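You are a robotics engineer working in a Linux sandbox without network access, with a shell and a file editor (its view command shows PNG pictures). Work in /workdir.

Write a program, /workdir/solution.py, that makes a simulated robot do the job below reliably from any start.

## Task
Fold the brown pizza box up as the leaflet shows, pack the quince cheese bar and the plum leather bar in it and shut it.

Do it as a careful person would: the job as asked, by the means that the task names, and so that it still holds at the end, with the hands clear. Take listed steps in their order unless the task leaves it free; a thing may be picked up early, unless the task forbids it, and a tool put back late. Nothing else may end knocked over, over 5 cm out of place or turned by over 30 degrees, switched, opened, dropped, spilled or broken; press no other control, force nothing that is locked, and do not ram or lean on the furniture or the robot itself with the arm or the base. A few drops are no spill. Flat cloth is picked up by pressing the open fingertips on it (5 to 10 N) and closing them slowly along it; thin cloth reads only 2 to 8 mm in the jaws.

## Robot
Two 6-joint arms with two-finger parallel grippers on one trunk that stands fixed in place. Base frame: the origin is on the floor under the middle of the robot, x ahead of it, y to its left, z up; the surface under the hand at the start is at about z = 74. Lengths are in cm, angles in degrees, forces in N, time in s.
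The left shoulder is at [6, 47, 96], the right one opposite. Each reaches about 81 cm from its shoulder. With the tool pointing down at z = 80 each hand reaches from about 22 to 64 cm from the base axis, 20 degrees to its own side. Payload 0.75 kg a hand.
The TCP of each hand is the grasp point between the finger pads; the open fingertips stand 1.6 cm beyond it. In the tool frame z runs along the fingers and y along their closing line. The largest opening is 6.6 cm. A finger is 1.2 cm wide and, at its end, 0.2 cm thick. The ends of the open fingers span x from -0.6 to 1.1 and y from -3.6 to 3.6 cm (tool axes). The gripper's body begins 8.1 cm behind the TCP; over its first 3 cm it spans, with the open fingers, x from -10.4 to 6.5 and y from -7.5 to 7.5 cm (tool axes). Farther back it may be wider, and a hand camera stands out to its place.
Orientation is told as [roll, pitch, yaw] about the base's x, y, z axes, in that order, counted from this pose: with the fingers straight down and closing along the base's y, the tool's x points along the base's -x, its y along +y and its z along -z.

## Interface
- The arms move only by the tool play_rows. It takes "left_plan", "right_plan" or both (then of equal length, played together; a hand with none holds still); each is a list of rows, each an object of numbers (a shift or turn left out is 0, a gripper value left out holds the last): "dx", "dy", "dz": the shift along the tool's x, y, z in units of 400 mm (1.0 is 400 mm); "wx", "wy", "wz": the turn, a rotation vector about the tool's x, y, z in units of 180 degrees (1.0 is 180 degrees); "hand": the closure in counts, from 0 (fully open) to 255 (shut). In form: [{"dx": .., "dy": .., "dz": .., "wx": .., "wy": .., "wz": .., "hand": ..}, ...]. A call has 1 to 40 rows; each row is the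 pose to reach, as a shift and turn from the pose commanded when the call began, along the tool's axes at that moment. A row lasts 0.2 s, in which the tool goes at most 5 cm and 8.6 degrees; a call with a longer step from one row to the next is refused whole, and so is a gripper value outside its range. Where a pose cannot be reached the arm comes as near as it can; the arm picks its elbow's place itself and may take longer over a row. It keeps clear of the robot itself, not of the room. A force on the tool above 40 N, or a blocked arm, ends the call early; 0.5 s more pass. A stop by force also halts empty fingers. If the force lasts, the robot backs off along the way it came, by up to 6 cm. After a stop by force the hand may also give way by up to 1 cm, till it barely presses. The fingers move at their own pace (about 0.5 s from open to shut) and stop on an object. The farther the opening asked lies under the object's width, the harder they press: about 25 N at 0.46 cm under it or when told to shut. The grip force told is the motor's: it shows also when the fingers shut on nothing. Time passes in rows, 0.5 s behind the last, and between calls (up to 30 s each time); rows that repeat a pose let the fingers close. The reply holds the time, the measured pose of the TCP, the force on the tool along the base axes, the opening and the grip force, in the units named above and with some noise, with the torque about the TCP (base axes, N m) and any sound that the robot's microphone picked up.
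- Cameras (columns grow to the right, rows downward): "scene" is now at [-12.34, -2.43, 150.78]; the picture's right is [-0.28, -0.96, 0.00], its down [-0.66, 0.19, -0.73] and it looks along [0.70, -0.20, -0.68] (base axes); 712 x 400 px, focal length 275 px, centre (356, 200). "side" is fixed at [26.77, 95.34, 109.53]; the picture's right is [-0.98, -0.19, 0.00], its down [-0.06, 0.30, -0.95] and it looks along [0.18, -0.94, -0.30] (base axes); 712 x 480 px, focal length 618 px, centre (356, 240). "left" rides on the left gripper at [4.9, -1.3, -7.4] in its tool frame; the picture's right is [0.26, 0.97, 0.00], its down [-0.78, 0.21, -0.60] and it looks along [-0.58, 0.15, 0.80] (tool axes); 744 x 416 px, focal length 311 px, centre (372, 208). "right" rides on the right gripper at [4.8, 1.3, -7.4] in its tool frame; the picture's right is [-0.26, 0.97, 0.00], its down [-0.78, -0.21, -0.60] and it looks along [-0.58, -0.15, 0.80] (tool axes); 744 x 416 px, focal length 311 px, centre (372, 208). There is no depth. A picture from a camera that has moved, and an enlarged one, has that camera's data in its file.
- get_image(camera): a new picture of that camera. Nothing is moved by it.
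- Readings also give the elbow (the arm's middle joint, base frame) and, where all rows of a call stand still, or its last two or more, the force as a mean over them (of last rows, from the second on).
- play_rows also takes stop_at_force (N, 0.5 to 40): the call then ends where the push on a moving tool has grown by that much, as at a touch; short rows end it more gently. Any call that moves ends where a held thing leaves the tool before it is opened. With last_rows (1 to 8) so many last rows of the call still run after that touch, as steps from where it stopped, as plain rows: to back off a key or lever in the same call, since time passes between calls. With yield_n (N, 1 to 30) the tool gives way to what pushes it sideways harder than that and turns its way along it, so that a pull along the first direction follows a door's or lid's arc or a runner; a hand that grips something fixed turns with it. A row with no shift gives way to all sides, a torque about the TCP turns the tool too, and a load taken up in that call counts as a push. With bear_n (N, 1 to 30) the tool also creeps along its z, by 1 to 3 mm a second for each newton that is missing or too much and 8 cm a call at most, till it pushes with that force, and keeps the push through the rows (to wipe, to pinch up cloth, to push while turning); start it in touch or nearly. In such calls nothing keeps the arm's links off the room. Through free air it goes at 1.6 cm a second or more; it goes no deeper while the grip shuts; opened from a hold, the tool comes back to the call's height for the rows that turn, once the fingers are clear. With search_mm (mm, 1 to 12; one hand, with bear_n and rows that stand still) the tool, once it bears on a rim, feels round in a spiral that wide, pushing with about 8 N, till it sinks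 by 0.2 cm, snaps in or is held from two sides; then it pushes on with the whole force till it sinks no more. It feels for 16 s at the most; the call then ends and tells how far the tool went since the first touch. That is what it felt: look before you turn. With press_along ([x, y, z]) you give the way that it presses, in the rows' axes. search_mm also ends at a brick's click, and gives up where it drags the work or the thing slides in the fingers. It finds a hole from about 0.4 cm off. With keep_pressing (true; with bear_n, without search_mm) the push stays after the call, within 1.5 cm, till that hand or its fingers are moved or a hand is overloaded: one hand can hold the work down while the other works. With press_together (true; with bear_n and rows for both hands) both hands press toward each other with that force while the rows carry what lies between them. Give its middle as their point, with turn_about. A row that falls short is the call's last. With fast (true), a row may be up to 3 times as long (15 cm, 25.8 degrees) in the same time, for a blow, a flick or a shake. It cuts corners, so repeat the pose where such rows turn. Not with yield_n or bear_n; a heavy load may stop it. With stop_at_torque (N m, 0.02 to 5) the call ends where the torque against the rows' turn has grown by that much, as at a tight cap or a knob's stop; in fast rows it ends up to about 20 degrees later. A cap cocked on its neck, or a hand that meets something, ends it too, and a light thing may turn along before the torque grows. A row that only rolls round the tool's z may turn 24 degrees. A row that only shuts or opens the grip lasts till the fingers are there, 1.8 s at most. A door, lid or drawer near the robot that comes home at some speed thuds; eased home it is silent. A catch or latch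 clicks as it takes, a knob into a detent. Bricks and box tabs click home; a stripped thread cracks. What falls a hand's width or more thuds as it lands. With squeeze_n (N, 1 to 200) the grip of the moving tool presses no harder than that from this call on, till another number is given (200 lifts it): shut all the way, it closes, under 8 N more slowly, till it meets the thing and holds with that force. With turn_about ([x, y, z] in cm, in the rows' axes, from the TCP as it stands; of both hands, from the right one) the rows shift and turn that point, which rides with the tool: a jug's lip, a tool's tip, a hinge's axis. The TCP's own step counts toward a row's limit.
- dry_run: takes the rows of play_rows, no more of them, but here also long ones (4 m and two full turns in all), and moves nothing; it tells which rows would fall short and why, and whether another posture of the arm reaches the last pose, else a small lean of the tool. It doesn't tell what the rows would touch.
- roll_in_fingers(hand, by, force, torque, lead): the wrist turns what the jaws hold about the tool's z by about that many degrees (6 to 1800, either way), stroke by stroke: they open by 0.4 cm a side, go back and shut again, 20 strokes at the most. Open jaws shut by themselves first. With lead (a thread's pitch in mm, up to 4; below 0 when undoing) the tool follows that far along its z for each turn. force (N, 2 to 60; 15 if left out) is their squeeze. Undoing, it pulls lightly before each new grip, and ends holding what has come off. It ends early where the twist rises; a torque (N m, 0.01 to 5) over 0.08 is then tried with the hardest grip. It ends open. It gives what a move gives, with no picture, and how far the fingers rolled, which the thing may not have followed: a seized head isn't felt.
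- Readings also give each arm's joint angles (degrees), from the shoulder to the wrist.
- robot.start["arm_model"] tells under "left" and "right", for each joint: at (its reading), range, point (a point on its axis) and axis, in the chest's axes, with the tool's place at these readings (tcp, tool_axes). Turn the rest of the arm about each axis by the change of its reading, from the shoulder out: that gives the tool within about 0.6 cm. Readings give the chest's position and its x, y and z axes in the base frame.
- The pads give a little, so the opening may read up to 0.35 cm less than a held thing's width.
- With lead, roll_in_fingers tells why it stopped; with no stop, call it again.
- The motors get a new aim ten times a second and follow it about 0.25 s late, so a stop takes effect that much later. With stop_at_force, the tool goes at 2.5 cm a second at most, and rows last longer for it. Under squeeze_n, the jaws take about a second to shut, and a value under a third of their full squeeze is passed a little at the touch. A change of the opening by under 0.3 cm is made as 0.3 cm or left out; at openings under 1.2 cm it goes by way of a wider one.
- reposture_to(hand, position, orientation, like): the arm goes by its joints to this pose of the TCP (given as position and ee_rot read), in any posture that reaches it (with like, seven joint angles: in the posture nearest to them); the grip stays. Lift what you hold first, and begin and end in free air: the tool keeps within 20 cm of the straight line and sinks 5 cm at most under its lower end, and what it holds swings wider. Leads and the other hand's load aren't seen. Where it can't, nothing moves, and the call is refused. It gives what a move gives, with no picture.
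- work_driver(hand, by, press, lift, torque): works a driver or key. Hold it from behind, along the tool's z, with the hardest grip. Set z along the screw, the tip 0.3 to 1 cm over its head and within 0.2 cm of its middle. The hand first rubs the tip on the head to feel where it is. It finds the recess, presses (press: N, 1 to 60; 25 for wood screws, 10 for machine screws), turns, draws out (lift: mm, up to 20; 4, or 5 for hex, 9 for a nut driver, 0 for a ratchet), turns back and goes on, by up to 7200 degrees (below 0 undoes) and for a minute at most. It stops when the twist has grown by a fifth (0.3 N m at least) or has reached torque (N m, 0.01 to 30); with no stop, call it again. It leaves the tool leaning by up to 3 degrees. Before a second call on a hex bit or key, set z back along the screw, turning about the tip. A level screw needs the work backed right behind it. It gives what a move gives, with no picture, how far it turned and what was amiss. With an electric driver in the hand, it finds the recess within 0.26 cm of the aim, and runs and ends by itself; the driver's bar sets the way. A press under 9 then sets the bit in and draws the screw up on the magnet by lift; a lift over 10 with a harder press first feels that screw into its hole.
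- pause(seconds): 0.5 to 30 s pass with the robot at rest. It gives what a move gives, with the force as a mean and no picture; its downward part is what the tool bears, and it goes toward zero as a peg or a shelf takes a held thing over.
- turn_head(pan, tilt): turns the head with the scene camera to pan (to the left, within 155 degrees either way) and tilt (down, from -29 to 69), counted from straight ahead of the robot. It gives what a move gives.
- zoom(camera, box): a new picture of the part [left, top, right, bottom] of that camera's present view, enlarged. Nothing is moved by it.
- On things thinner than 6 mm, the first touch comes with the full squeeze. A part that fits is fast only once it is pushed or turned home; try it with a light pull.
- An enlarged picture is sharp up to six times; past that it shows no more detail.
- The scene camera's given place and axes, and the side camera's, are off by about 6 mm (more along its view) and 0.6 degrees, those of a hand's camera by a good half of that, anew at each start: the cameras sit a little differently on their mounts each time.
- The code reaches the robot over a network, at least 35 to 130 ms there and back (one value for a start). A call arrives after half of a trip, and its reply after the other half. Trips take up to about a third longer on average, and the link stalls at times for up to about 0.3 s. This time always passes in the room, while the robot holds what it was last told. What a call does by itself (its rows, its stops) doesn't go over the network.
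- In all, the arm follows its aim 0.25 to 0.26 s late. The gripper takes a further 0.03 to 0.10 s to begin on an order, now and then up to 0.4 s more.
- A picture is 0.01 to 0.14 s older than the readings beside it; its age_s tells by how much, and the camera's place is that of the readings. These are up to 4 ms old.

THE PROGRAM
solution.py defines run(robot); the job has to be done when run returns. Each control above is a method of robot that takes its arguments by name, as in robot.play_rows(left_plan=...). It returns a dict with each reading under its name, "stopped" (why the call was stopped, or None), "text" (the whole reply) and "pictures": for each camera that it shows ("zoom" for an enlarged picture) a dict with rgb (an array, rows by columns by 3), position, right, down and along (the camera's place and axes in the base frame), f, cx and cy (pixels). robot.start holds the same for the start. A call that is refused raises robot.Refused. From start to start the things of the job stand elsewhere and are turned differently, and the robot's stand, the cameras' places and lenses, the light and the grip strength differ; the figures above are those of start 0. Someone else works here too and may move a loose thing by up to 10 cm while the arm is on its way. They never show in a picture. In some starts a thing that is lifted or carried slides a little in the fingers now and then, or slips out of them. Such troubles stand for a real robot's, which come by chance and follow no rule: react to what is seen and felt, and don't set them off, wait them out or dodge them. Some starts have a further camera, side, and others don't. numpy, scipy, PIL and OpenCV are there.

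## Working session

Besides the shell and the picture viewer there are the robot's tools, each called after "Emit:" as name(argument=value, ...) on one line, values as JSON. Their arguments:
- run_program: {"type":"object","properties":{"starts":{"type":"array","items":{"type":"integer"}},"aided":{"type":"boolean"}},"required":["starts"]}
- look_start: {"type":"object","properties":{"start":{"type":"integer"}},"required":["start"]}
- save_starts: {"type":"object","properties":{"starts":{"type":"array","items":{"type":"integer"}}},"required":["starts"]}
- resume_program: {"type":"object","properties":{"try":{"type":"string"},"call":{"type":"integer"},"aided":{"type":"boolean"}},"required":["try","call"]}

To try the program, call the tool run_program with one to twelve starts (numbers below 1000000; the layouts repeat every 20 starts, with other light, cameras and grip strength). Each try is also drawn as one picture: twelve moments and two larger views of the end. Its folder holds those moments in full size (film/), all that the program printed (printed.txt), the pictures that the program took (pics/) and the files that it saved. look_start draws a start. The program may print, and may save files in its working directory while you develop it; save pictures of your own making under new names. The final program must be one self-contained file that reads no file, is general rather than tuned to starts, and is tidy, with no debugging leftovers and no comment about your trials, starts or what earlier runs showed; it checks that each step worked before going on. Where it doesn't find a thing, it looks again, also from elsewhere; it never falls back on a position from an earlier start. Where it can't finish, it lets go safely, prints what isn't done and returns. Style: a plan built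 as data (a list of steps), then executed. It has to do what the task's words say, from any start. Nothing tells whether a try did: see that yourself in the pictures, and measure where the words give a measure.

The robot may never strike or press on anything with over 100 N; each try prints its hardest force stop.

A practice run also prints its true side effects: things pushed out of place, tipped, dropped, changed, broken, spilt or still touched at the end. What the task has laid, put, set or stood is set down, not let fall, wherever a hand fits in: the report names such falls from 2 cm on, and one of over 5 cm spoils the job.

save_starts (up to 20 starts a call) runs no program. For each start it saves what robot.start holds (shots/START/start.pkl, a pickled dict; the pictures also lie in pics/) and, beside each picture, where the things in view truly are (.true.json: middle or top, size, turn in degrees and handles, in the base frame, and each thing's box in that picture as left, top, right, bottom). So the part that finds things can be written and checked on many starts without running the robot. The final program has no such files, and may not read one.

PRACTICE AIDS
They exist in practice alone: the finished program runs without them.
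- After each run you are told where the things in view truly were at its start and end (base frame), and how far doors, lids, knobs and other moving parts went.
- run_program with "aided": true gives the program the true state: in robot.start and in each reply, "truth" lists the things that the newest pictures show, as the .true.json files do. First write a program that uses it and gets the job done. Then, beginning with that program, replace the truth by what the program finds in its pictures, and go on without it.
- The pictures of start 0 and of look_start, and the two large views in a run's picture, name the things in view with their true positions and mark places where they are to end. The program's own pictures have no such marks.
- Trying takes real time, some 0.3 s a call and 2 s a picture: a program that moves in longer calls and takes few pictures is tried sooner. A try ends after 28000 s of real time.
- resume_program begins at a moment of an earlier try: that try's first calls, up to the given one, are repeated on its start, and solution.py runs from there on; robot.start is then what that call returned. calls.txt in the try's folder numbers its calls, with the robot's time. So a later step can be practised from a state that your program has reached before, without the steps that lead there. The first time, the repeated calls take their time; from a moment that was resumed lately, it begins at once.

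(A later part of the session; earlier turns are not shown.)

Emit:
resume_program(try="025_start0", call=65, aided=true)

```text
start 0: the program ran to its end; ended at 632 s after 354 calls; force stops 0; side effects: sweets box right back ear is still touched; picture: runs/029_start0/film.png
truly, at the start (base frame, cm): brown pizza box middle [42.2, 10.4, 74.1], turned -10.0 degrees; quince cheese bar middle [37.3, -24.0, 74.8], turned -64.0 degrees; brown pizza box inside top [42.2, 10.5, 74.3], turned -10.0 degrees; plum leather bar middle [63.2, -18.3, 74.8], turned -99.0 degrees; brown pizza box left front ear middle [29.3, 1.3, 74.1], turned to -0.0 degrees (shut 90.0, open 0.0); brown pizza box left side middle [31.3, 12.3, 74.1], turned to -0.0 degrees (shut 90.0, open 0.0); brown pizza box inner wall middle [39.0, -7.4, 74.1], turned to -0.0 degrees (shut 90.0, open 0.0); brown pizza box front wall middle [40.1, -1.0, 74.1], turned to -0.0 degrees (shut 90.0, open 0.0); brown pizza box wall top middle [39.5, -4.2, 74.1], turned to -0.0 degrees (shut 90.0, open 0.0); brown pizza box left back ear middle [33.3, 23.4, 74.1], turned to 0.0 degrees (shut 90.0, open 0.0); brown pizza box back wall middle [44.2, 21.8, 74.1], turned to -0.0 degrees (shut 90.0, open 0.0); brown pizza box right front ear middle [51.0, -2.7, 74.1], turned to -0.0 degrees (shut 90.0, open 0.0); brown pizza box right side middle [53.1, 8.4, 74.1], turned to -0.0 degrees (shut 90.0, open 0.0); brown pizza box left lid wing middle [36.5, 34.8, 74.1], turned to 0.0 degrees (shut 90.0, open 0.0); brown pizza box right back ear middle [55.0, 19.5, 74.1], turned to 0.0 degrees (shut 90.0, open 0.0)
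truly, at the end (base frame, cm): brown pizza box middle [23.0, 4.2, 74.3], turned 27.0 degrees; quince cheese bar middle [50.8, -29.0, 74.8], turned -91.0 degrees; brown pizza box inside top [22.9, 4.3, 74.5], turned 27.0 degrees; plum leather bar middle [63.2, -18.3, 74.8], turned -99.0 degrees; brown pizza box right back ear middle [27.8, 19.2, 74.8], turned to -0.9 degrees (shut 90.0, open 0.0); brown pizza box right side middle [32.8, 9.1, 75.3], turned to -0.0 degrees (shut 90.0, open 0.0); brown pizza box right lid wing middle [21.6, 29.2, 74.2], turned to 0.3 degrees (shut 90.0, open 0.0); brown pizza box back wall middle [17.8, 14.5, 73.8], turned to 0.1 degrees (shut 90.0, open 0.0); brown pizza box lid middle [12.9, 24.4, 73.3], turned to -0.2 degrees (shut 90.0, open 0.0); brown pizza box right front ear middle [37.8, -0.9, 75.9], turned to 0.4 degrees (shut 90.0, open 0.0); brown pizza box left back ear middle [8.1, 9.3, 72.8], turned to -0.3 degrees (shut 90.0, open 0.0); brown pizza box front wall middle [28.1, -6.2, 74.9], turned to 0.0 degrees (shut 90.0, open 0.0); brown pizza box left side middle [13.1, -0.8, 73.3], turned to -1.5 degrees (shut 90.0, open 0.0); brown pizza box left lid wing middle [3.9, 20.3, 72.4], turned to -0.1 degrees (shut 90.0, open 0.0); brown pizza box lid flap middle [8.2, 33.9, 72.8], turned to -0.2 degrees (shut 90.0, open 0.0); brown pizza box wall top middle [29.6, -9.1, 75.0], turned to -0.0 degrees (shut 90.0, open 0.0)
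truly, parts that move: brown pizza box left front ear turns from 90 (shut) to 0 (open) degrees: -0 at the start, -0 to -0 on the way, 0 at the end; brown pizza box left side turns from 90 (shut) to 0 (open) degrees: -0 at the start, -1.6 to -0 on the way, -1.5 at the end; brown pizza box inner wall turns from 90 (shut) to 0 (open) degrees: -0 at the start, -0 to -0 on the way, -0 at the end; brown pizza box front wall turns from 90 (shut) to 0 (open) degrees: -0 at the start, -0 to 0.1 on the way, 0 at the end; brown pizza box wall top turns from 90 (shut) to 0 (open) degrees: -0 at the start, -0 to 0.1 on the way, -0 at the end; brown pizza box left back ear turns from 90 (shut) to 0 (open) degrees: 0 at the start, -0.3 to 0 on the way, -0.3 at the end; brown pizza box back wall turns from 90 (shut) to 0 (open) degrees: -0 at the start, -0 to 0.1 on the way, 0.1 at the end; brown pizza box right front ear turns from 90 (shut) to 0 (open) degrees: -0 at the start, -0 to 0.6 on the way, 0.4 at the end
6 10 -3  0(-10.3) t-2.8,-2.5,-2.0 o6.36/5.06 | -0(-10.3) t-3.0,-2.1,-1.8 o4.89/4.75 | -0(-10.4) t-3.0,-1.9,-1.6 o4.97/4.84
6 10 -4.2  0(-10.4) t-4.4,-3.0,-2.6 o5.68/4.81 |  0(-10.8) t-4.2,-2.7,-2.1 o5.42/4.89 | -0(-10.6) t-4.3,-2.4,-2.4 o5.07/4.76
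6 10 -5.4  0(-10.4) t-5.4,-3.9,-3.4 o5.01/4.91 |  0(-10.3) t-5.4,-3.8,-3.1 o4.99/4.85 |  0(-10.2) t-5.2,-4.2,-3.5 o4.84/4.75
6 17 -3  0(-10.1) t-2.8,-1.3,-1.2 o6.06/4.78 |  1(-9.4) t-2.8,-1.2,-1.0 o6.04/4.80 | -0(-10.3) t-3.1,-1.6,-1.1 o5.17/4.80
6 17 -4.2  1(-9.2) t-4.2,-2.1,-2.0 o6.10/4.95 | 15( 4.6) t-4.1,-2.4,-2.0 o6.14/6.04 |  0(-10.4) t-4.0,-2.3,-1.7 o5.40/4.72
6 17 -5.4  0(-10.6) t-5.3,-3.3,-2.7 o5.51/4.88 | 10(-0.3) t-5.6,-3.2,-2.7 o5.33/5.13 |  0(-10.3) t-5.3,-3.1,-2.9 o5.13/4.78
15 10 -3  1(-9.1) t-3.0,-2.3,-2.1 o6.10/5.01 | 13( 2.7) t-3.0,-2.1,-1.7 o5.56/5.16 |  0(-10.2) t-3.3,-2.0,-1.7 o5.04/4.84
15 10 -4.2 12( 2.0) t-4.1,-2.8,-2.7 o5.49/5.29 |  0(-10.3) t-4.2,-3.0,-2.7 o5.12/4.84 |  0(-10.4) t-4.1,-3.2,-2.8 o5.01/4.85
15 10 -5.4  0(-10.1) t-5.6,-4.1,-3.9 o4.97/4.94 | -0(-10.5) t-5.3,-4.9,-4.1 o4.94/4.85 | -0(-10.7) t-5.5,-4.6,-4.1 o4.91/4.77
15 17 -3 13( 3.0) t-3.3,-1.9,-2.0 o6.31/6.24 | -0(-10.0) t-3.0,-1.9,-2.3 o4.88/4.84 | -0(-10.1) t-2.9,-2.0,-2.0 o4.81/4.71
15 17 -4.2 -0(-10.0) t-4.1,-2.6,-2.3 o5.46/4.76 | -0(-10.4) t-4.0,-2.3,-2.5 o4.84/4.73 | -0(-10.2) t-4.3,-2.9,-2.9 o4.84/4.84
15 17 -5.4  0(-10.1) t-5.4,-3.6,-3.2 o4.88/4.78 | -0(-10.9) t-5.4,-3.9,-3.0 o4.78/4.84 | -0(-9.9) t-5.4,-3.6,-3.0 o4.94/4.72
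| LS=-2 RBE=-1 @23.0,4.2,74.3 27 t6
```

```bash
cd /workdir; ls dev; wc -l dev/*.py
```

```text
aid.py
an1.py
an2.py
an3.py
an4.py
an5.py
an6.py
an7.py
an8.py
core.py
dbg.py
draw.py
e1.py
e2.py
e3.py
e4.py
e5.py
ev.py
job.py
kin.py
lay.py
lib0.py
mk.sh
mock.py
mont.py
rect.py
vis0.py
x1.py
x2.py
x3.py
x4.py
x5.py
x6.py
x7.py
y1.py
y2.py
   27 dev/aid.py
   17 dev/an1.py
   26 dev/an2.py
   39 dev/an3.py
   56 dev/an4.py
   15 dev/an5.py
    7 dev/an6.py
   21 dev/an7.py
   16 dev/an8.py
  556 dev/core.py
   54 dev/dbg.py
   10 dev/draw.py
   23 dev/e1.py
   12 dev/e2.py
   16 dev/e3.py
   27 dev/e4.py
   20 dev/e5.py
   15 dev/ev.py
  259 dev/job.py
   24 dev/kin.py
   18 dev/lay.py
  124 dev/lib0.py
   49 dev/mock.py
   13 dev/mont.py
   21 dev/rect.py
   43 dev/vis0.py
   34 dev/x1.py
   17 dev/x2.py
   28 dev/x3.py
   19 dev/x4.py
   28 dev/x5.py
   25 dev/x6.py
   12 dev/x7.py
   10 dev/y1.py
   26 dev/y2.py
 1707 total
```

```bash
cd /workdir; cat dev/core.py
```

```text
import cv2
import numpy as np
from scipy.optimize import least_squares
from scipy.spatial.transform import Rotation

# ---------------------------------------------------------------- geometry
X, Y, Z = np.eye(3)
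TABLE = 74.0
CARD = 0.3
DOWN = np.diag([-1.0, 1.0, -1.0])
TIP = np.array([0.4, 0.0, 1.6])
HALF_OPEN = 3.27


class Failed(Exception):
    """A step that could not be done."""


def vec(*a):
    return np.array(a, float)


def unit(a):
    return a / np.linalg.norm(a)


def turn(rotvec):
    return Rotation.from_rotvec(np.radians(rotvec)).as_matrix()


def rot(axis, degrees):
    return turn(np.asarray(axis, float) * degrees)


def rotvec(matrix):
    return np.degrees(Rotation.from_matrix(matrix).as_rotvec())


def wrap(degrees):
    return (degrees + 180.0) % 360.0 - 180.0


def sind(degrees):
    return np.sin(np.radians(degrees))


def cosd(degrees):
    return np.cos(np.radians(degrees))


def lean(azimuth, tilt, roll=0.0):
    """Tool axes with the fingers tilted toward an azimuth; at roll 0 they close across the tilt."""
    return rot(Z, azimuth) @ rot(Y, -tilt) @ rot(Z, roll) @ DOWN


# ---------------------------------------------------------------- one arm
UPPER, FORE, HAND = np.hypot(30, 6), 30.0, 20.0
ELBOW_SET = np.degrees(np.arctan2(6, 30))
LOW = vec(-175, -104, 2, -175, -105, -175)
HIGH = vec(175, 70, 178, 175, 126, 175)
FLANGE = np.array([[0, 0, 1.0], [0, 1, 0], [-1, 0, 0]])
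DROOP = vec(0, 0.155, 0.10, 0.4, 0.4, 0)
RUB_LOAD = vec(0, 0.095, 0.095, 0, 0, 0)
RUB_IDLE = vec(0.12, 0, 0, 0.15, 0.15, 0.15)
STIFFNESS = vec(0.75, 4.6, 4.0, 0.18, 0.65, 0.18)
FREE = np.zeros(6)


class Arm:
    """Kinematics of one arm, with what was measured of its joint errors and friction."""

    def __init__(self, name):
        self.name = name
        self.side = 1.0 if name == "right" else -1.0
        self.shoulder = vec(6, -47 * self.side, 96)
        self.offset, self.flex = np.zeros(6), np.zeros(6)
        self.way, self.trim = np.zeros(6), np.zeros(6)
        self.aim, self.push, self.drive, self.sent = None, FREE, None, None
        self.camera = None

    def links(self, q):
        axes = rot(Z, self.side * q[0])
        elbow = self.shoulder + axes @ rot(Y, q[1] + ELBOW_SET) @ Z * UPPER
        axes = axes @ rot(Y, q[1] + q[2] - 90)
        wrist = elbow + axes @ X * FORE
        axes = axes @ rot(X, self.side * q[3]) @ rot(Y, q[4]) @ rot(X, self.side * q[5])
        return elbow, wrist, wrist + axes @ X * HAND, axes @ FLANGE

    def forward(self, q):
        return self.links(q)[2:]

    def inverse(self, tcp, axes, near=None):
        d = tcp - axes[:, 2] * HAND - self.shoulder
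        far = np.linalg.norm(d)
        if far > UPPER + FORE - 0.05:
            return None
        azimuth = np.degrees(np.arctan2(d[1], d[0]))
        rise = np.degrees(np.arcsin(d[2] / far))
        a = np.degrees(np.arccos((UPPER ** 2 + far ** 2 - FORE ** 2) / (2 * UPPER * far)))
        c = np.degrees(np.arccos((FORE ** 2 + far ** 2 - UPPER ** 2) / (2 * FORE * far)))
        lift, pitch = 90 - rise - a - ELBOW_SET, c - rise
        wrist = (rot(Z, azimuth) @ rot(Y, pitch)).T @ axes @ FLANGE.T
        r, b, t = Rotation.from_matrix(wrist).as_euler("XYX", degrees=True)
        s = self.side
        both = [vec(s * azimuth, lift, pitch + 90 - lift, s * r, b, s * t),
                vec(s * azimuth, lift, pitch + 90 - lift, wrap(s * r + 180), -b, wrap(s * t + 180))]
        return both[0] if near is None else min(both, key=lambda q: np.abs(q - near).sum())

    def load(self, q):
        """Gravity torque on each joint, in N m."""
        elbow, wrist, _, axes = self.links(q)
        out = vec(cosd(self.side * q[0]), sind(self.side * q[0]), 0)
        hand = wrist + axes[:, 2] * 7 - axes[:, 0] * 0.7
        masses = [(self.shoulder * 0.3 + elbow * 0.7, 0.8), ((elbow + wrist) / 2, 0.75), (hand, 0.95)]
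        twist = np.cross(hand - wrist, -Z) * 0.95
        along = unit(wrist - elbow)
        return 0.0981 * vec(0, sum(m * (c - self.shoulder) @ out for c, m in masses),
                            sum(m * (c - elbow) @ out for c, m in masses[1:]), self.side * twist @ along,
                            twist @ rot(along, self.side * q[3]) @ np.cross(Z, out), 0)

    def true_joints(self, motors):
        return motors + self.offset + self.flex * self.load(motors)

    def motors_for(self, joints):
        return joints - self.offset - self.flex * self.load(joints - self.offset)

    def tip_of(self, motors):
        tcp, axes = self.forward(self.true_joints(motors))
        return tcp + axes @ TIP, axes

    def motors_at(self, tip, axes, near=None):
        q = self.inverse(tip - axes @ TIP, axes, near)
        if q is None or margin(self.motors_for(q)) < 1:
            raise Failed(f"the {self.name} hand does not reach {np.round(tip, 1)}")
        return self.motors_for(q)

    def give(self, q, push):
        """How far the soft joints must be sent beyond their place for the tip to bear a force and a torque."""
        if not push.any():
            return FREE
        tip, axes = self.tip_of(q)
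        moved = [self.tip_of(q + e) for e in np.eye(6) * 0.1]
        work = [push[:3] @ (t - tip) / 100 + push[3:] @ np.radians(rotvec(a @ axes.T)) for t, a in moved]
        return np.array(work) / np.radians(0.1) / STIFFNESS

    def order(self, motors, push):
        """The pose to command so that the motors, against weight and friction, come to these angles."""
        drive = motors + self.give(motors, push)
        self.way = np.where(np.abs(drive - self.drive) > 0.02, np.sign(drive - self.drive), self.way)
        self.aim, self.push, self.drive = motors, push, drive
        load = self.load(motors)
        return self.forward(drive + self.trim - DROOP * load + self.way * (RUB_LOAD * np.abs(load) + RUB_IDLE))

    def restart(self, sent, motors):
        self.sent, self.aim, self.drive, self.push, self.trim = sent, motors, motors, FREE, np.zeros(6)


def margin(q):
    return -99.0 if q is None else min((q - LOW).min(), (HIGH - q).min())


# ---------------------------------------------------------------- both arms
class Hands:
    """Moves the fingertips through true poses: a way is a list of (tip, axes, closure), with a push if they bear on something."""

    def __init__(self, robot):
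        self.robot, self.reply = robot, robot.start
        self.arms = {name: Arm(name) for name in ("left", "right")}
        for name in self.arms:
            self.resume(name)

    def call(self, control, **arguments):
        reply = getattr(self.robot, control)(**arguments)
        if "left_position" in reply:
            self.reply = reply
        return reply

    def read(self, name):
        axes = Rotation.from_euler("xyz", self.reply[name + "_ee_rot"], degrees=True).as_matrix() @ DOWN
        return vec(*self.reply[name + "_position"]), axes

    def motors(self, name):
        told = np.delete(self.reply[name + "_joint angles"], 2)
        q = self.arms[name].inverse(*self.read(name), told)
        return told if q is None or np.abs(q - told).max() > 3 else q

    def tip(self, name):
        return self.arms[name].tip_of(self.motors(name))

    def goal(self, name):
        return self.arms[name].tip_of(self.arms[name].aim)

    def resume(self, name):
        self.arms[name].restart(self.read(name), self.motors(name))

    def reposture(self, name, tip, axes):
        arm = self.arms[name]
        q = arm.motors_at(tip, axes)
        tcp, axes = arm.forward(q)
        angles = Rotation.from_matrix(axes @ DOWN.T).as_euler("xyz", degrees=True)
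        self.call("reposture_to", hand=name, position=tcp.tolist(), orientation=angles.tolist(),
                  like=np.insert(q, 2, 0).tolist())
        arm.restart((tcp, axes), self.motors(name))

    def straight(self, name, way, pace=3.5, spin=6.0):
        """Motor angles, row by row, for straight moves of the tip."""
        arm, (tip0, axes0), rows = self.arms[name], self.goal(name), []
        q, push0 = arm.aim, arm.push
        for tip, axes, closure, *push in way:
            axes, push = axes0 if axes is None else axes, push[0] if push else FREE
            swing = rotvec(axes0.T @ axes)
            n = int(np.ceil(max(1, np.linalg.norm(tip - tip0) / pace, np.linalg.norm(swing) / spin,
                                np.linalg.norm((push - push0)[:3]) / 4) - 1e-6))
            for t in np.arange(1, n + 1) / n:
                q = arm.motors_at(tip0 + (tip - tip0) * t, axes0 @ turn(swing * t), q)
                rows.append((q, closure, push0 + (push - push0) * t))
            tip0, axes0, push0 = tip, axes, push
        return rows

    def curved(self, name, way):
        """Motor angles, row by row, for moves by the joints through free air."""
        arm, rows = self.arms[name], []
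        q0 = arm.aim
        arm.trim = np.zeros(6)
        for tip, axes, closure in way:
            q1 = arm.motors_at(tip, axes)
            poses = [arm.forward(q0 + (q1 - q0) * t) for t in np.linspace(0, 1, 9)]
            n = int(np.ceil(8 * max(max(np.linalg.norm(b[0] - a[0]) / 3.4, np.linalg.norm(rotvec(a[1].T @ b[1])) / 6.5)
                                    for a, b in zip(poses, poses[1:])) + 1e-6))
            rows += [(q0 + (q1 - q0) * t, closure, FREE) for t in np.arange(1, n + 1) / n]
            q0 = q1
        return rows

    def play(self, rows, **options):
        """Plays rows of motor angles for one hand or both; tells whether they all ran."""
        n = max(len(r) for r in rows.values())
        orders = {name: [self.arms[name].order(q, push) + (closure,) for q, closure, push in r + r[-1:] * (n - len(r))]
                  for name, r in rows.items()}
        for first in range(0, n, 40):
            plans = {}
            for name, poses in orders.items():
                tcp0, axes0 = self.arms[name].sent
                plans[name + "_plan"] = plan = []
                for tcp, axes, closure in poses[first:first + 40]:
                    row = dict(zip(("dx", "dy", "dz", "wx", "wy", "wz"),
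                                   np.r_[axes0.T @ (tcp - tcp0) / 40, rotvec(axes0.T @ axes) / 180].tolist()))
                    plan.append(row if closure is None else dict(row, hand=float(closure)))
            reply = self.call("play_rows", **plans, **options)
            if reply["stopped"] or "short by" in reply["text"]:
                for name in rows:
                    self.resume(name)
                return False
            for name, poses in orders.items():
                self.arms[name].sent = poses[first:first + 40][-1][:2]
        return True

    def move(self, name, *way, pace=3.5, spin=6.0, **options):
        return self.play({name: self.straight(name, way, pace, spin)}, **options)

    def swing(self, **ways):
        return self.play({name: self.curved(name, way) for name, way in ways.items()})

    def settle(self, *names, within=0.08, rounds=4):
        """Nudges the joints of free hands till the readings agree with the aim."""
        for _ in range(rounds):
            rows = {}
            for name in names:
                arm = self.arms[name]
                if np.linalg.norm(self.tip(name)[0] - self.goal(name)[0]) > within:
                    miss = arm.aim - self.motors(name)
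                    large = np.abs(miss) > vec(0.04, 0.04, 0.05, 0.15, 0.1, 0.4)
                    arm.trim = arm.trim + np.clip(miss, -1.5, 1.5) * large
                    arm.way = np.where(large, np.sign(miss), arm.way)
                    rows[name] = [(arm.aim, None, arm.push)]
            if not rows:
                return
            self.play(rows)

    def picture(self, camera):
        view = self.call("get_image", camera=camera)["pictures"][camera]
        arm = self.arms.get(camera)
        return placed(view, *camera_pose(arm, self.motors(camera), arm.camera)) if arm and arm.camera else view


# ---------------------------------------------------------------- cameras
def project(view, points):
    d = np.asarray(points, float) - view["position"]
    depth = np.maximum(d @ view["along"], 1e-3)
    return np.stack([view["cx"] + view["f"] * (d @ view["right"]) / depth,
                     view["cy"] + view["f"] * (d @ view["down"]) / depth], -1)


def axes_of(view):
    return np.stack([view["right"], view["down"], view["along"]], 1)


def placed(view, position, axes):
    return dict(view, position=position, right=axes[:, 0], down=axes[:, 1], along=axes[:, 2])


def shifted(view, x):
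    return placed(view, view["position"] + x[:3], turn(x[3:6]) @ axes_of(view))


def sample(image, pixels):
    pixels = np.clip(pixels - 0.5, -1e4, 1e4).astype(np.float32)
    return cv2.remap(image, pixels[..., 0], pixels[..., 1], cv2.INTER_LINEAR)


def in_view(view, points, border=4):
    q = project(view, points)
    high, wide = view["rgb"].shape[:2]
    return ((points - view["position"]) @ view["along"] > 2) & (q > border).all(-1) & (q < (wide - border, high - border)).all(-1)


def across(view, points, tangents, outward):
    """Where edge points show in a picture, and the outward normals of the edges there."""
    q = project(view, points)
    t = project(view, points + 0.05 * tangents) - q
    n = np.stack([t[:, 1], -t[:, 0]], 1) / (np.linalg.norm(t, axis=1)[:, None] + 1e-9)
    return q, n * np.sign(((project(view, points + 0.05 * outward) - q) * n).sum(1))[:, None]


def warmth(rgb):
    """Red less blue: positive on the card, negative on the table."""
    soft = cv2.GaussianBlur(rgb.astype(np.float32), (0, 0), 0.7)
    return soft[..., 0] - soft[..., 2]


def brightness(rgb):
    return cv2.GaussianBlur(rgb.astype(np.float32).mean(2), (0, 0), 0.7)


def robust_step(residual, x, prior, scale):
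    """A few Gauss-Newton steps with outliers weighted down; gives the solution and its information."""
    for _ in range(3):
        r = residual(x)
        jac = np.stack([(residual(x + e * 1e-3) - r) / 1e-3 for e in np.eye(len(x))], 1)
        w = 0.25 / (scale ** 2 + r ** 2)
        info = jac.T @ (jac * w[:, None]) + np.diag(prior ** -2.0)
        x = x - np.linalg.solve(info, jac.T @ (w * r) + x / prior ** 2)
    return x, info


# ---------------------------------------------------------------- the box
def mirrored(half):
    return half + [(-u, v) for u, v in half[::-1]]


def panels():
    """Each panel's parent, a point and the direction of its crease, and its outline when it lies flat."""
    table = {"base": (None, (0, 0), X, mirrored([(8.15, -8.65), (8.15, 8.65)])),
             "front wall": ("base", (0, -8.65), -X, mirrored([(8.15, -14.47), (8.15, -8.65)])),
             "wall top": ("front wall", (0, -14.47), -X, mirrored([(7.85, -15.14), (7.85, -14.47)])),
             "inner wall": ("wall top", (0, -15.14), -X, mirrored([(7.55, -20.7), (7.85, -15.14)])),
             "back wall": ("base", (0, 8.65), X, mirrored([(8.15, 8.65), (8.15, 14.48)])),
             "lid": ("back wall", (0, 14.48), X, mirrored([(7.7, 14.48), (7.7, 30.65)])),
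             "lid flap": ("lid", (0, 30.65), X, mirrored([(7.2, 30.65), (6.0, 35.65)]))}
    for s, side in ((1, "right "), (-1, "left ")):
        def flipped(corners, end=1):
            return [(s * u, end * v) for u, v in corners[::s * end]]

        table[side + "side"] = ("base", (s * 8.15, 0), -s * Y, flipped([(8.15, -8.32), (13.95, -8.32), (13.95, 8.32), (8.15, 8.32)]))
        for end, ear in ((-1, "front ear"), (1, "back ear")):
            table[side + ear] = (side + "side", (0, end * 8.32), end * X,
                                 flipped([(8.45, 8.32), (13.75, 8.32), (13.75, 12.2), (12.75, 14.2), (8.45, 14.2)], end))
        table[side + "lid wing"] = ("lid", (s * 7.7, 0), -s * Y, flipped(
            [(7.7, 15.1), (8.6, 15.3), (9.7, 15.95), (10.6, 16.95), (11.45, 18.2), (12.6, 20.4), (12.6, 28.1), (7.7, 29.9)]))
        table[side + "tab"] = ("inner wall", (0, 0), X, flipped([(2.9, -21.02), (6.0, -21.02), (6.15, -20.7), (2.75, -20.7)]))
    return {name: (parent, vec(*at, CARD / 2), axis, np.array(corners, float)) for name, (parent, at, axis, corners) in table.items()}


PANELS = panels()


def rims():
    """Points along every panel's edges, on both faces: panel, place, direction and outward normal."""
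    rows = []
    for k, (_, _, _, corners) in enumerate(PANELS.values()):
        for a, b in zip(corners, np.roll(corners, -1, 0)):
            length = np.linalg.norm(b - a)
            t = (b - a) / length
            for s in np.linspace(0.3, length - 0.3, int(length * 2)) if length > 1 else ():
                rows += [(k, *(a + t * s), z, *t, 0, t[1], -t[0], 0) for z in (0.02, CARD - 0.02)]
    rows = np.array(rows)
    return rows[:, 0].astype(int), rows[:, 1:4], rows[:, 4:7], rows[:, 7:]


RIM_PANEL, RIM_POINT, RIM_ALONG, RIM_OUT = rims()


def frame(pose):
    """Origin and axes of the box for a pose (x, y, yaw)."""
    return vec(pose[0], pose[1], TABLE), rot(Z, pose[2])


def placements(pose, angles):
    """For each panel, the shift and turn that take it from the flat blank to where it is."""
    out = {None: frame(pose)}
    for name, (parent, at, axis, _) in PANELS.items():
        origin, axes = out[parent]
        turned = axes @ rot(axis, angles[name]) if angles.get(name) else axes
        out[name] = origin + (axes - turned) @ at, turned
    return np.array([out[name][0] for name in PANELS]), np.array([out[name][1] for name in PANELS])


def rim_points(placement, chosen):
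    origins, axes = (part[RIM_PANEL[chosen]] for part in placement)
    return origins + np.einsum("nij,nj->ni", axes, RIM_POINT[chosen])


def depth_of_card(view, placement, pixels):
    """How far along its view the camera meets the box at these pixels; infinite where it doesn't."""
    rays = np.c_[(pixels - (view["cx"], view["cy"])) / view["f"], np.ones(len(pixels))] @ axes_of(view).T
    depth = np.full(len(pixels), np.inf)
    for origin, axes, (_, _, _, corners) in zip(*placement, PANELS.values()):
        edges = np.roll(corners, -1, 0) - corners
        normals = np.r_[np.c_[edges[:, 1], -edges[:, 0], 0 * edges[:, 0]], [Z, -Z]]
        room = np.r_[(normals[:-2, :2] * corners).sum(1), CARD, 0] - normals @ axes.T @ (view["position"] - origin)
        rate = rays @ axes @ normals.T + 1e-12
        enter, leave = np.where(rate < 0, room / rate, 0).max(1), np.where(rate > 0, room / rate, np.inf).min(1)
        depth = np.where(enter < leave, np.minimum(depth, enter), depth)
    return depth


def silhouette(view, placement):
    """The rim points that border on what lies behind the box, with their pixels and outward normals."""
    points = rim_points(placement, slice(None))
    chosen = np.flatnonzero(in_view(view, points))
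    points = points[chosen]
    q = project(view, points)
    t = project(view, points + 0.05 * np.einsum("nij,nj->ni", placement[1][RIM_PANEL[chosen]], RIM_ALONG[chosen])) - q
    n = np.c_[t[:, 1], -t[:, 0]] / (np.linalg.norm(t, axis=1)[:, None] + 1e-9)
    step = n * (view["f"] / ((points - view["position"]) @ view["along"]))[:, None]
    bare = [np.isinf(depth_of_card(view, placement, q + step * far)) for far in (0.05, 0.5, -0.05, -0.5)]
    sign = (bare[0] & bare[1]) * 1.0 - (bare[2] & bare[3])
    return chosen[sign != 0], q[sign != 0], (n * sign[:, None])[sign != 0]


def fit_outline(view, pose, angles, camera_prior, pose_prior, reaches, loose=()):
    """Fits the camera's error, the box's pose and the angles of loose panels to the card's outline in a picture."""
    warm, x = warmth(view["rgb"]), np.zeros(9 + len(loose))
    prior = np.r_[camera_prior, pose_prior, [8.0] * len(loose)]

    def box(y):
        return placements(pose + y[6:9], dict(angles, **{name: angles.get(name, 0) + a for name, a in zip(loose, y[9:])}))

    for reach in reaches:
        chosen, q, n = silhouette(shifted(view, x), box(x))
        if len(chosen) < 10:
            return x, np.diag(prior ** -2.0), 0
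        s = np.arange(-reach - 5, reach + 6)
        line = sample(warm, q[:, None] + n[:, None] * s[None, :, None])
        k = np.arange(5, len(s) - 6)
        edge = (line[:, k] > 0) & (line[:, k + 1] <= 0) & (line[:, k - 5] > 12) & (line[:, k + 5] < -10)
        d = np.where(edge, s[k] + line[:, k] / np.maximum(line[:, k] - line[:, k + 1], 1e-3), 1e3)
        d = d[np.arange(len(d)), np.abs(d).argmin(1)]
        found = d < 900
        chosen, n, target = chosen[found], n[found], (q + n * d[:, None])[found]

        def residual(y):
            return ((project(shifted(view, y), rim_points(box(y), chosen)) - target) * n).sum(1)

        x, info = robust_step(residual, x, prior, max(reach / 5, 0.6))
    return x, info, int((np.abs(residual(x)) < 1.5).sum())


def search_blank(view):
    """The pose at which the blank's shape best covers what is card-coloured on the table."""
    xs, ys = np.arange(-15.0, 100.0, 0.5), np.arange(-60.0, 85.0, 0.5)
    grid = np.stack(np.meshgrid(xs, ys, [TABLE], indexing="ij"), -1)[:, :, 0]
    card = np.clip(sample(warmth(view["rgb"]), project(view, grid)) / 25, -1, 1)
    best = (-1.0, None)
    for yaw in range(-180, 180, 3):
        inside = np.zeros((161, 161), np.uint8)
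        for *_, corners in PANELS.values():
            cv2.fillPoly(inside, [np.round((corners @ rot(Z, yaw)[:2, :2].T)[:, ::-1] * 2 + 80).astype(np.int32)], 1)
        rim = cv2.dilate(inside, np.ones((9, 9), np.uint8)) - inside
        score = cv2.matchTemplate(card, (inside / inside.sum() - rim / rim.sum()).astype(np.float32), cv2.TM_CCORR) / 2
        i, j = np.unravel_index(score.argmax(), score.shape)
        if score[i, j] > best[0]:
            best = score[i, j], vec(xs[i + 80], ys[j + 80], yaw)
    return best[1], best[0]


# ---------------------------------------------------------------- calibration
def finger_edges():
    """Points on the outline of the open fingers as their own camera sees it, in the tool frame."""
    points, tangents, outward = [], [], []
    for s in (1, -1):
        for d in np.linspace(0.3, 2.7, 12):
            points += [(0.892 + 0.207 * d, s * (HALF_OPEN + 0.17 + 0.418 * d), 1.6 - d),
                       (-0.095 - 0.338 * d, s * (HALF_OPEN + 0.088 * d), 1.6 - d)]
            tangents += [(0.207, s * 0.418, -1), (-0.338, s * 0.088, -1)]
            outward += [(1, 0, 0), (0, -s, 0)]
        for x in np.linspace(0.1, 0.7, 8):
            points.append((x, s * HALF_OPEN, 1.6))
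            tangents.append((1, 0, 0))
            outward.append((0, -s, 0))
    return np.array(points), np.array(tangents, float), np.array(outward, float)


def fit_mount(mount, pictures):
    """Fits how a hand's camera sits on its mount to the dark outline of the fingers."""
    light = np.percentile([brightness(p["rgb"]) for p in pictures], 70, axis=0).astype(np.float32)
    logs, (points, tangents, outward), tries = np.log(light + 15), finger_edges(), []
    q0, n0 = across(mount, points, tangents, outward)
    steps = np.arange(-1.3, 1.31, 0.1)
    shifts = np.stack(np.meshgrid(steps, steps, steps[::3]), -1).reshape(-1, 3) @ axes_of(mount).T
    q = project(mount, points[None] - shifts[:, None])
    contrast = np.clip(sample(logs, q + 3 * n0) - sample(logs, q - 3 * n0), -0.5, 0.5).mean(1)
    x = np.r_[shifts[contrast.argmax()], 0, 0, 0]
    for reach in (7, 5, 3, 3):
        q, n = across(shifted(mount, x), points, tangents, outward)
        s = np.arange(-reach, reach + 0.1, 0.25)[None, :, None]
        rise = sample(light, q[:, None] + n[:, None] * (s + 0.75)) - sample(light, q[:, None] + n[:, None] * (s - 0.75))
        target, clear = q + n * s[0, rise.argmax(1)], rise.max(1) > 8
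        x, info = robust_step(lambda y: ((project(shifted(mount, y), points) - target) * n).sum(1) * clear,
                              x, vec(0.4, 0.4, 0.4, 0.35, 0.35, 0.35), 0.5)
    return x, info


def camera_pose(arm, motors, mount):
    tcp, axes = arm.forward(arm.true_joints(motors))
    return tcp + axes @ mount["position"], axes @ axes_of(mount)


def fit_arms(arms, sights, mounts, pose):
    """Fits joint errors, camera mounts and the blank's pose to where the hands' cameras saw themselves."""
    spread = np.r_[[1.5, 1.5, 1.5, 3, 3, 3], [1e-3, 0.3, 0.3, 1, 1, 1e-3], [0.4] * 6]
    origin0, axes0 = frame(pose)

    def unpack(y):
        for i, arm in enumerate(arms.values()):
            x = y[18 * i:18 * i + 18] * spread
            given, error, _ = mounts[arm.name]
            arm.offset, arm.flex, arm.camera = x[:6], x[6:12], shifted(given, error + x[12:])
        return pose + y[36:] * vec(1.2, 1.2, 0.8)

    def misses(y):
        origin, axes = frame(unpack(y))
        out = []
        for name, motors, seen, _ in sights:
            position, camera = camera_pose(arms[name], motors, arms[name].camera)
            back = axes0 @ axes.T
            out.append(np.r_[origin0 + back @ (position - origin) - seen["position"], rotvec(back @ camera @ axes_of(seen).T)])
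        return out

    def residual(y):
        terms = [s[3] @ m for s, m in zip(sights, misses(y))]
        for i, name in enumerate(arms):
            terms += [y[18 * i:18 * i + 12], np.linalg.cholesky(mounts[name][2]).T @ (y[18 * i + 12:18 * i + 18] * 0.4)]
        return np.concatenate(terms + [y[36:]])

    y = least_squares(residual, np.zeros(39), loss="soft_l1", max_nfev=15).x
    return unpack(y), np.array(misses(y))
```

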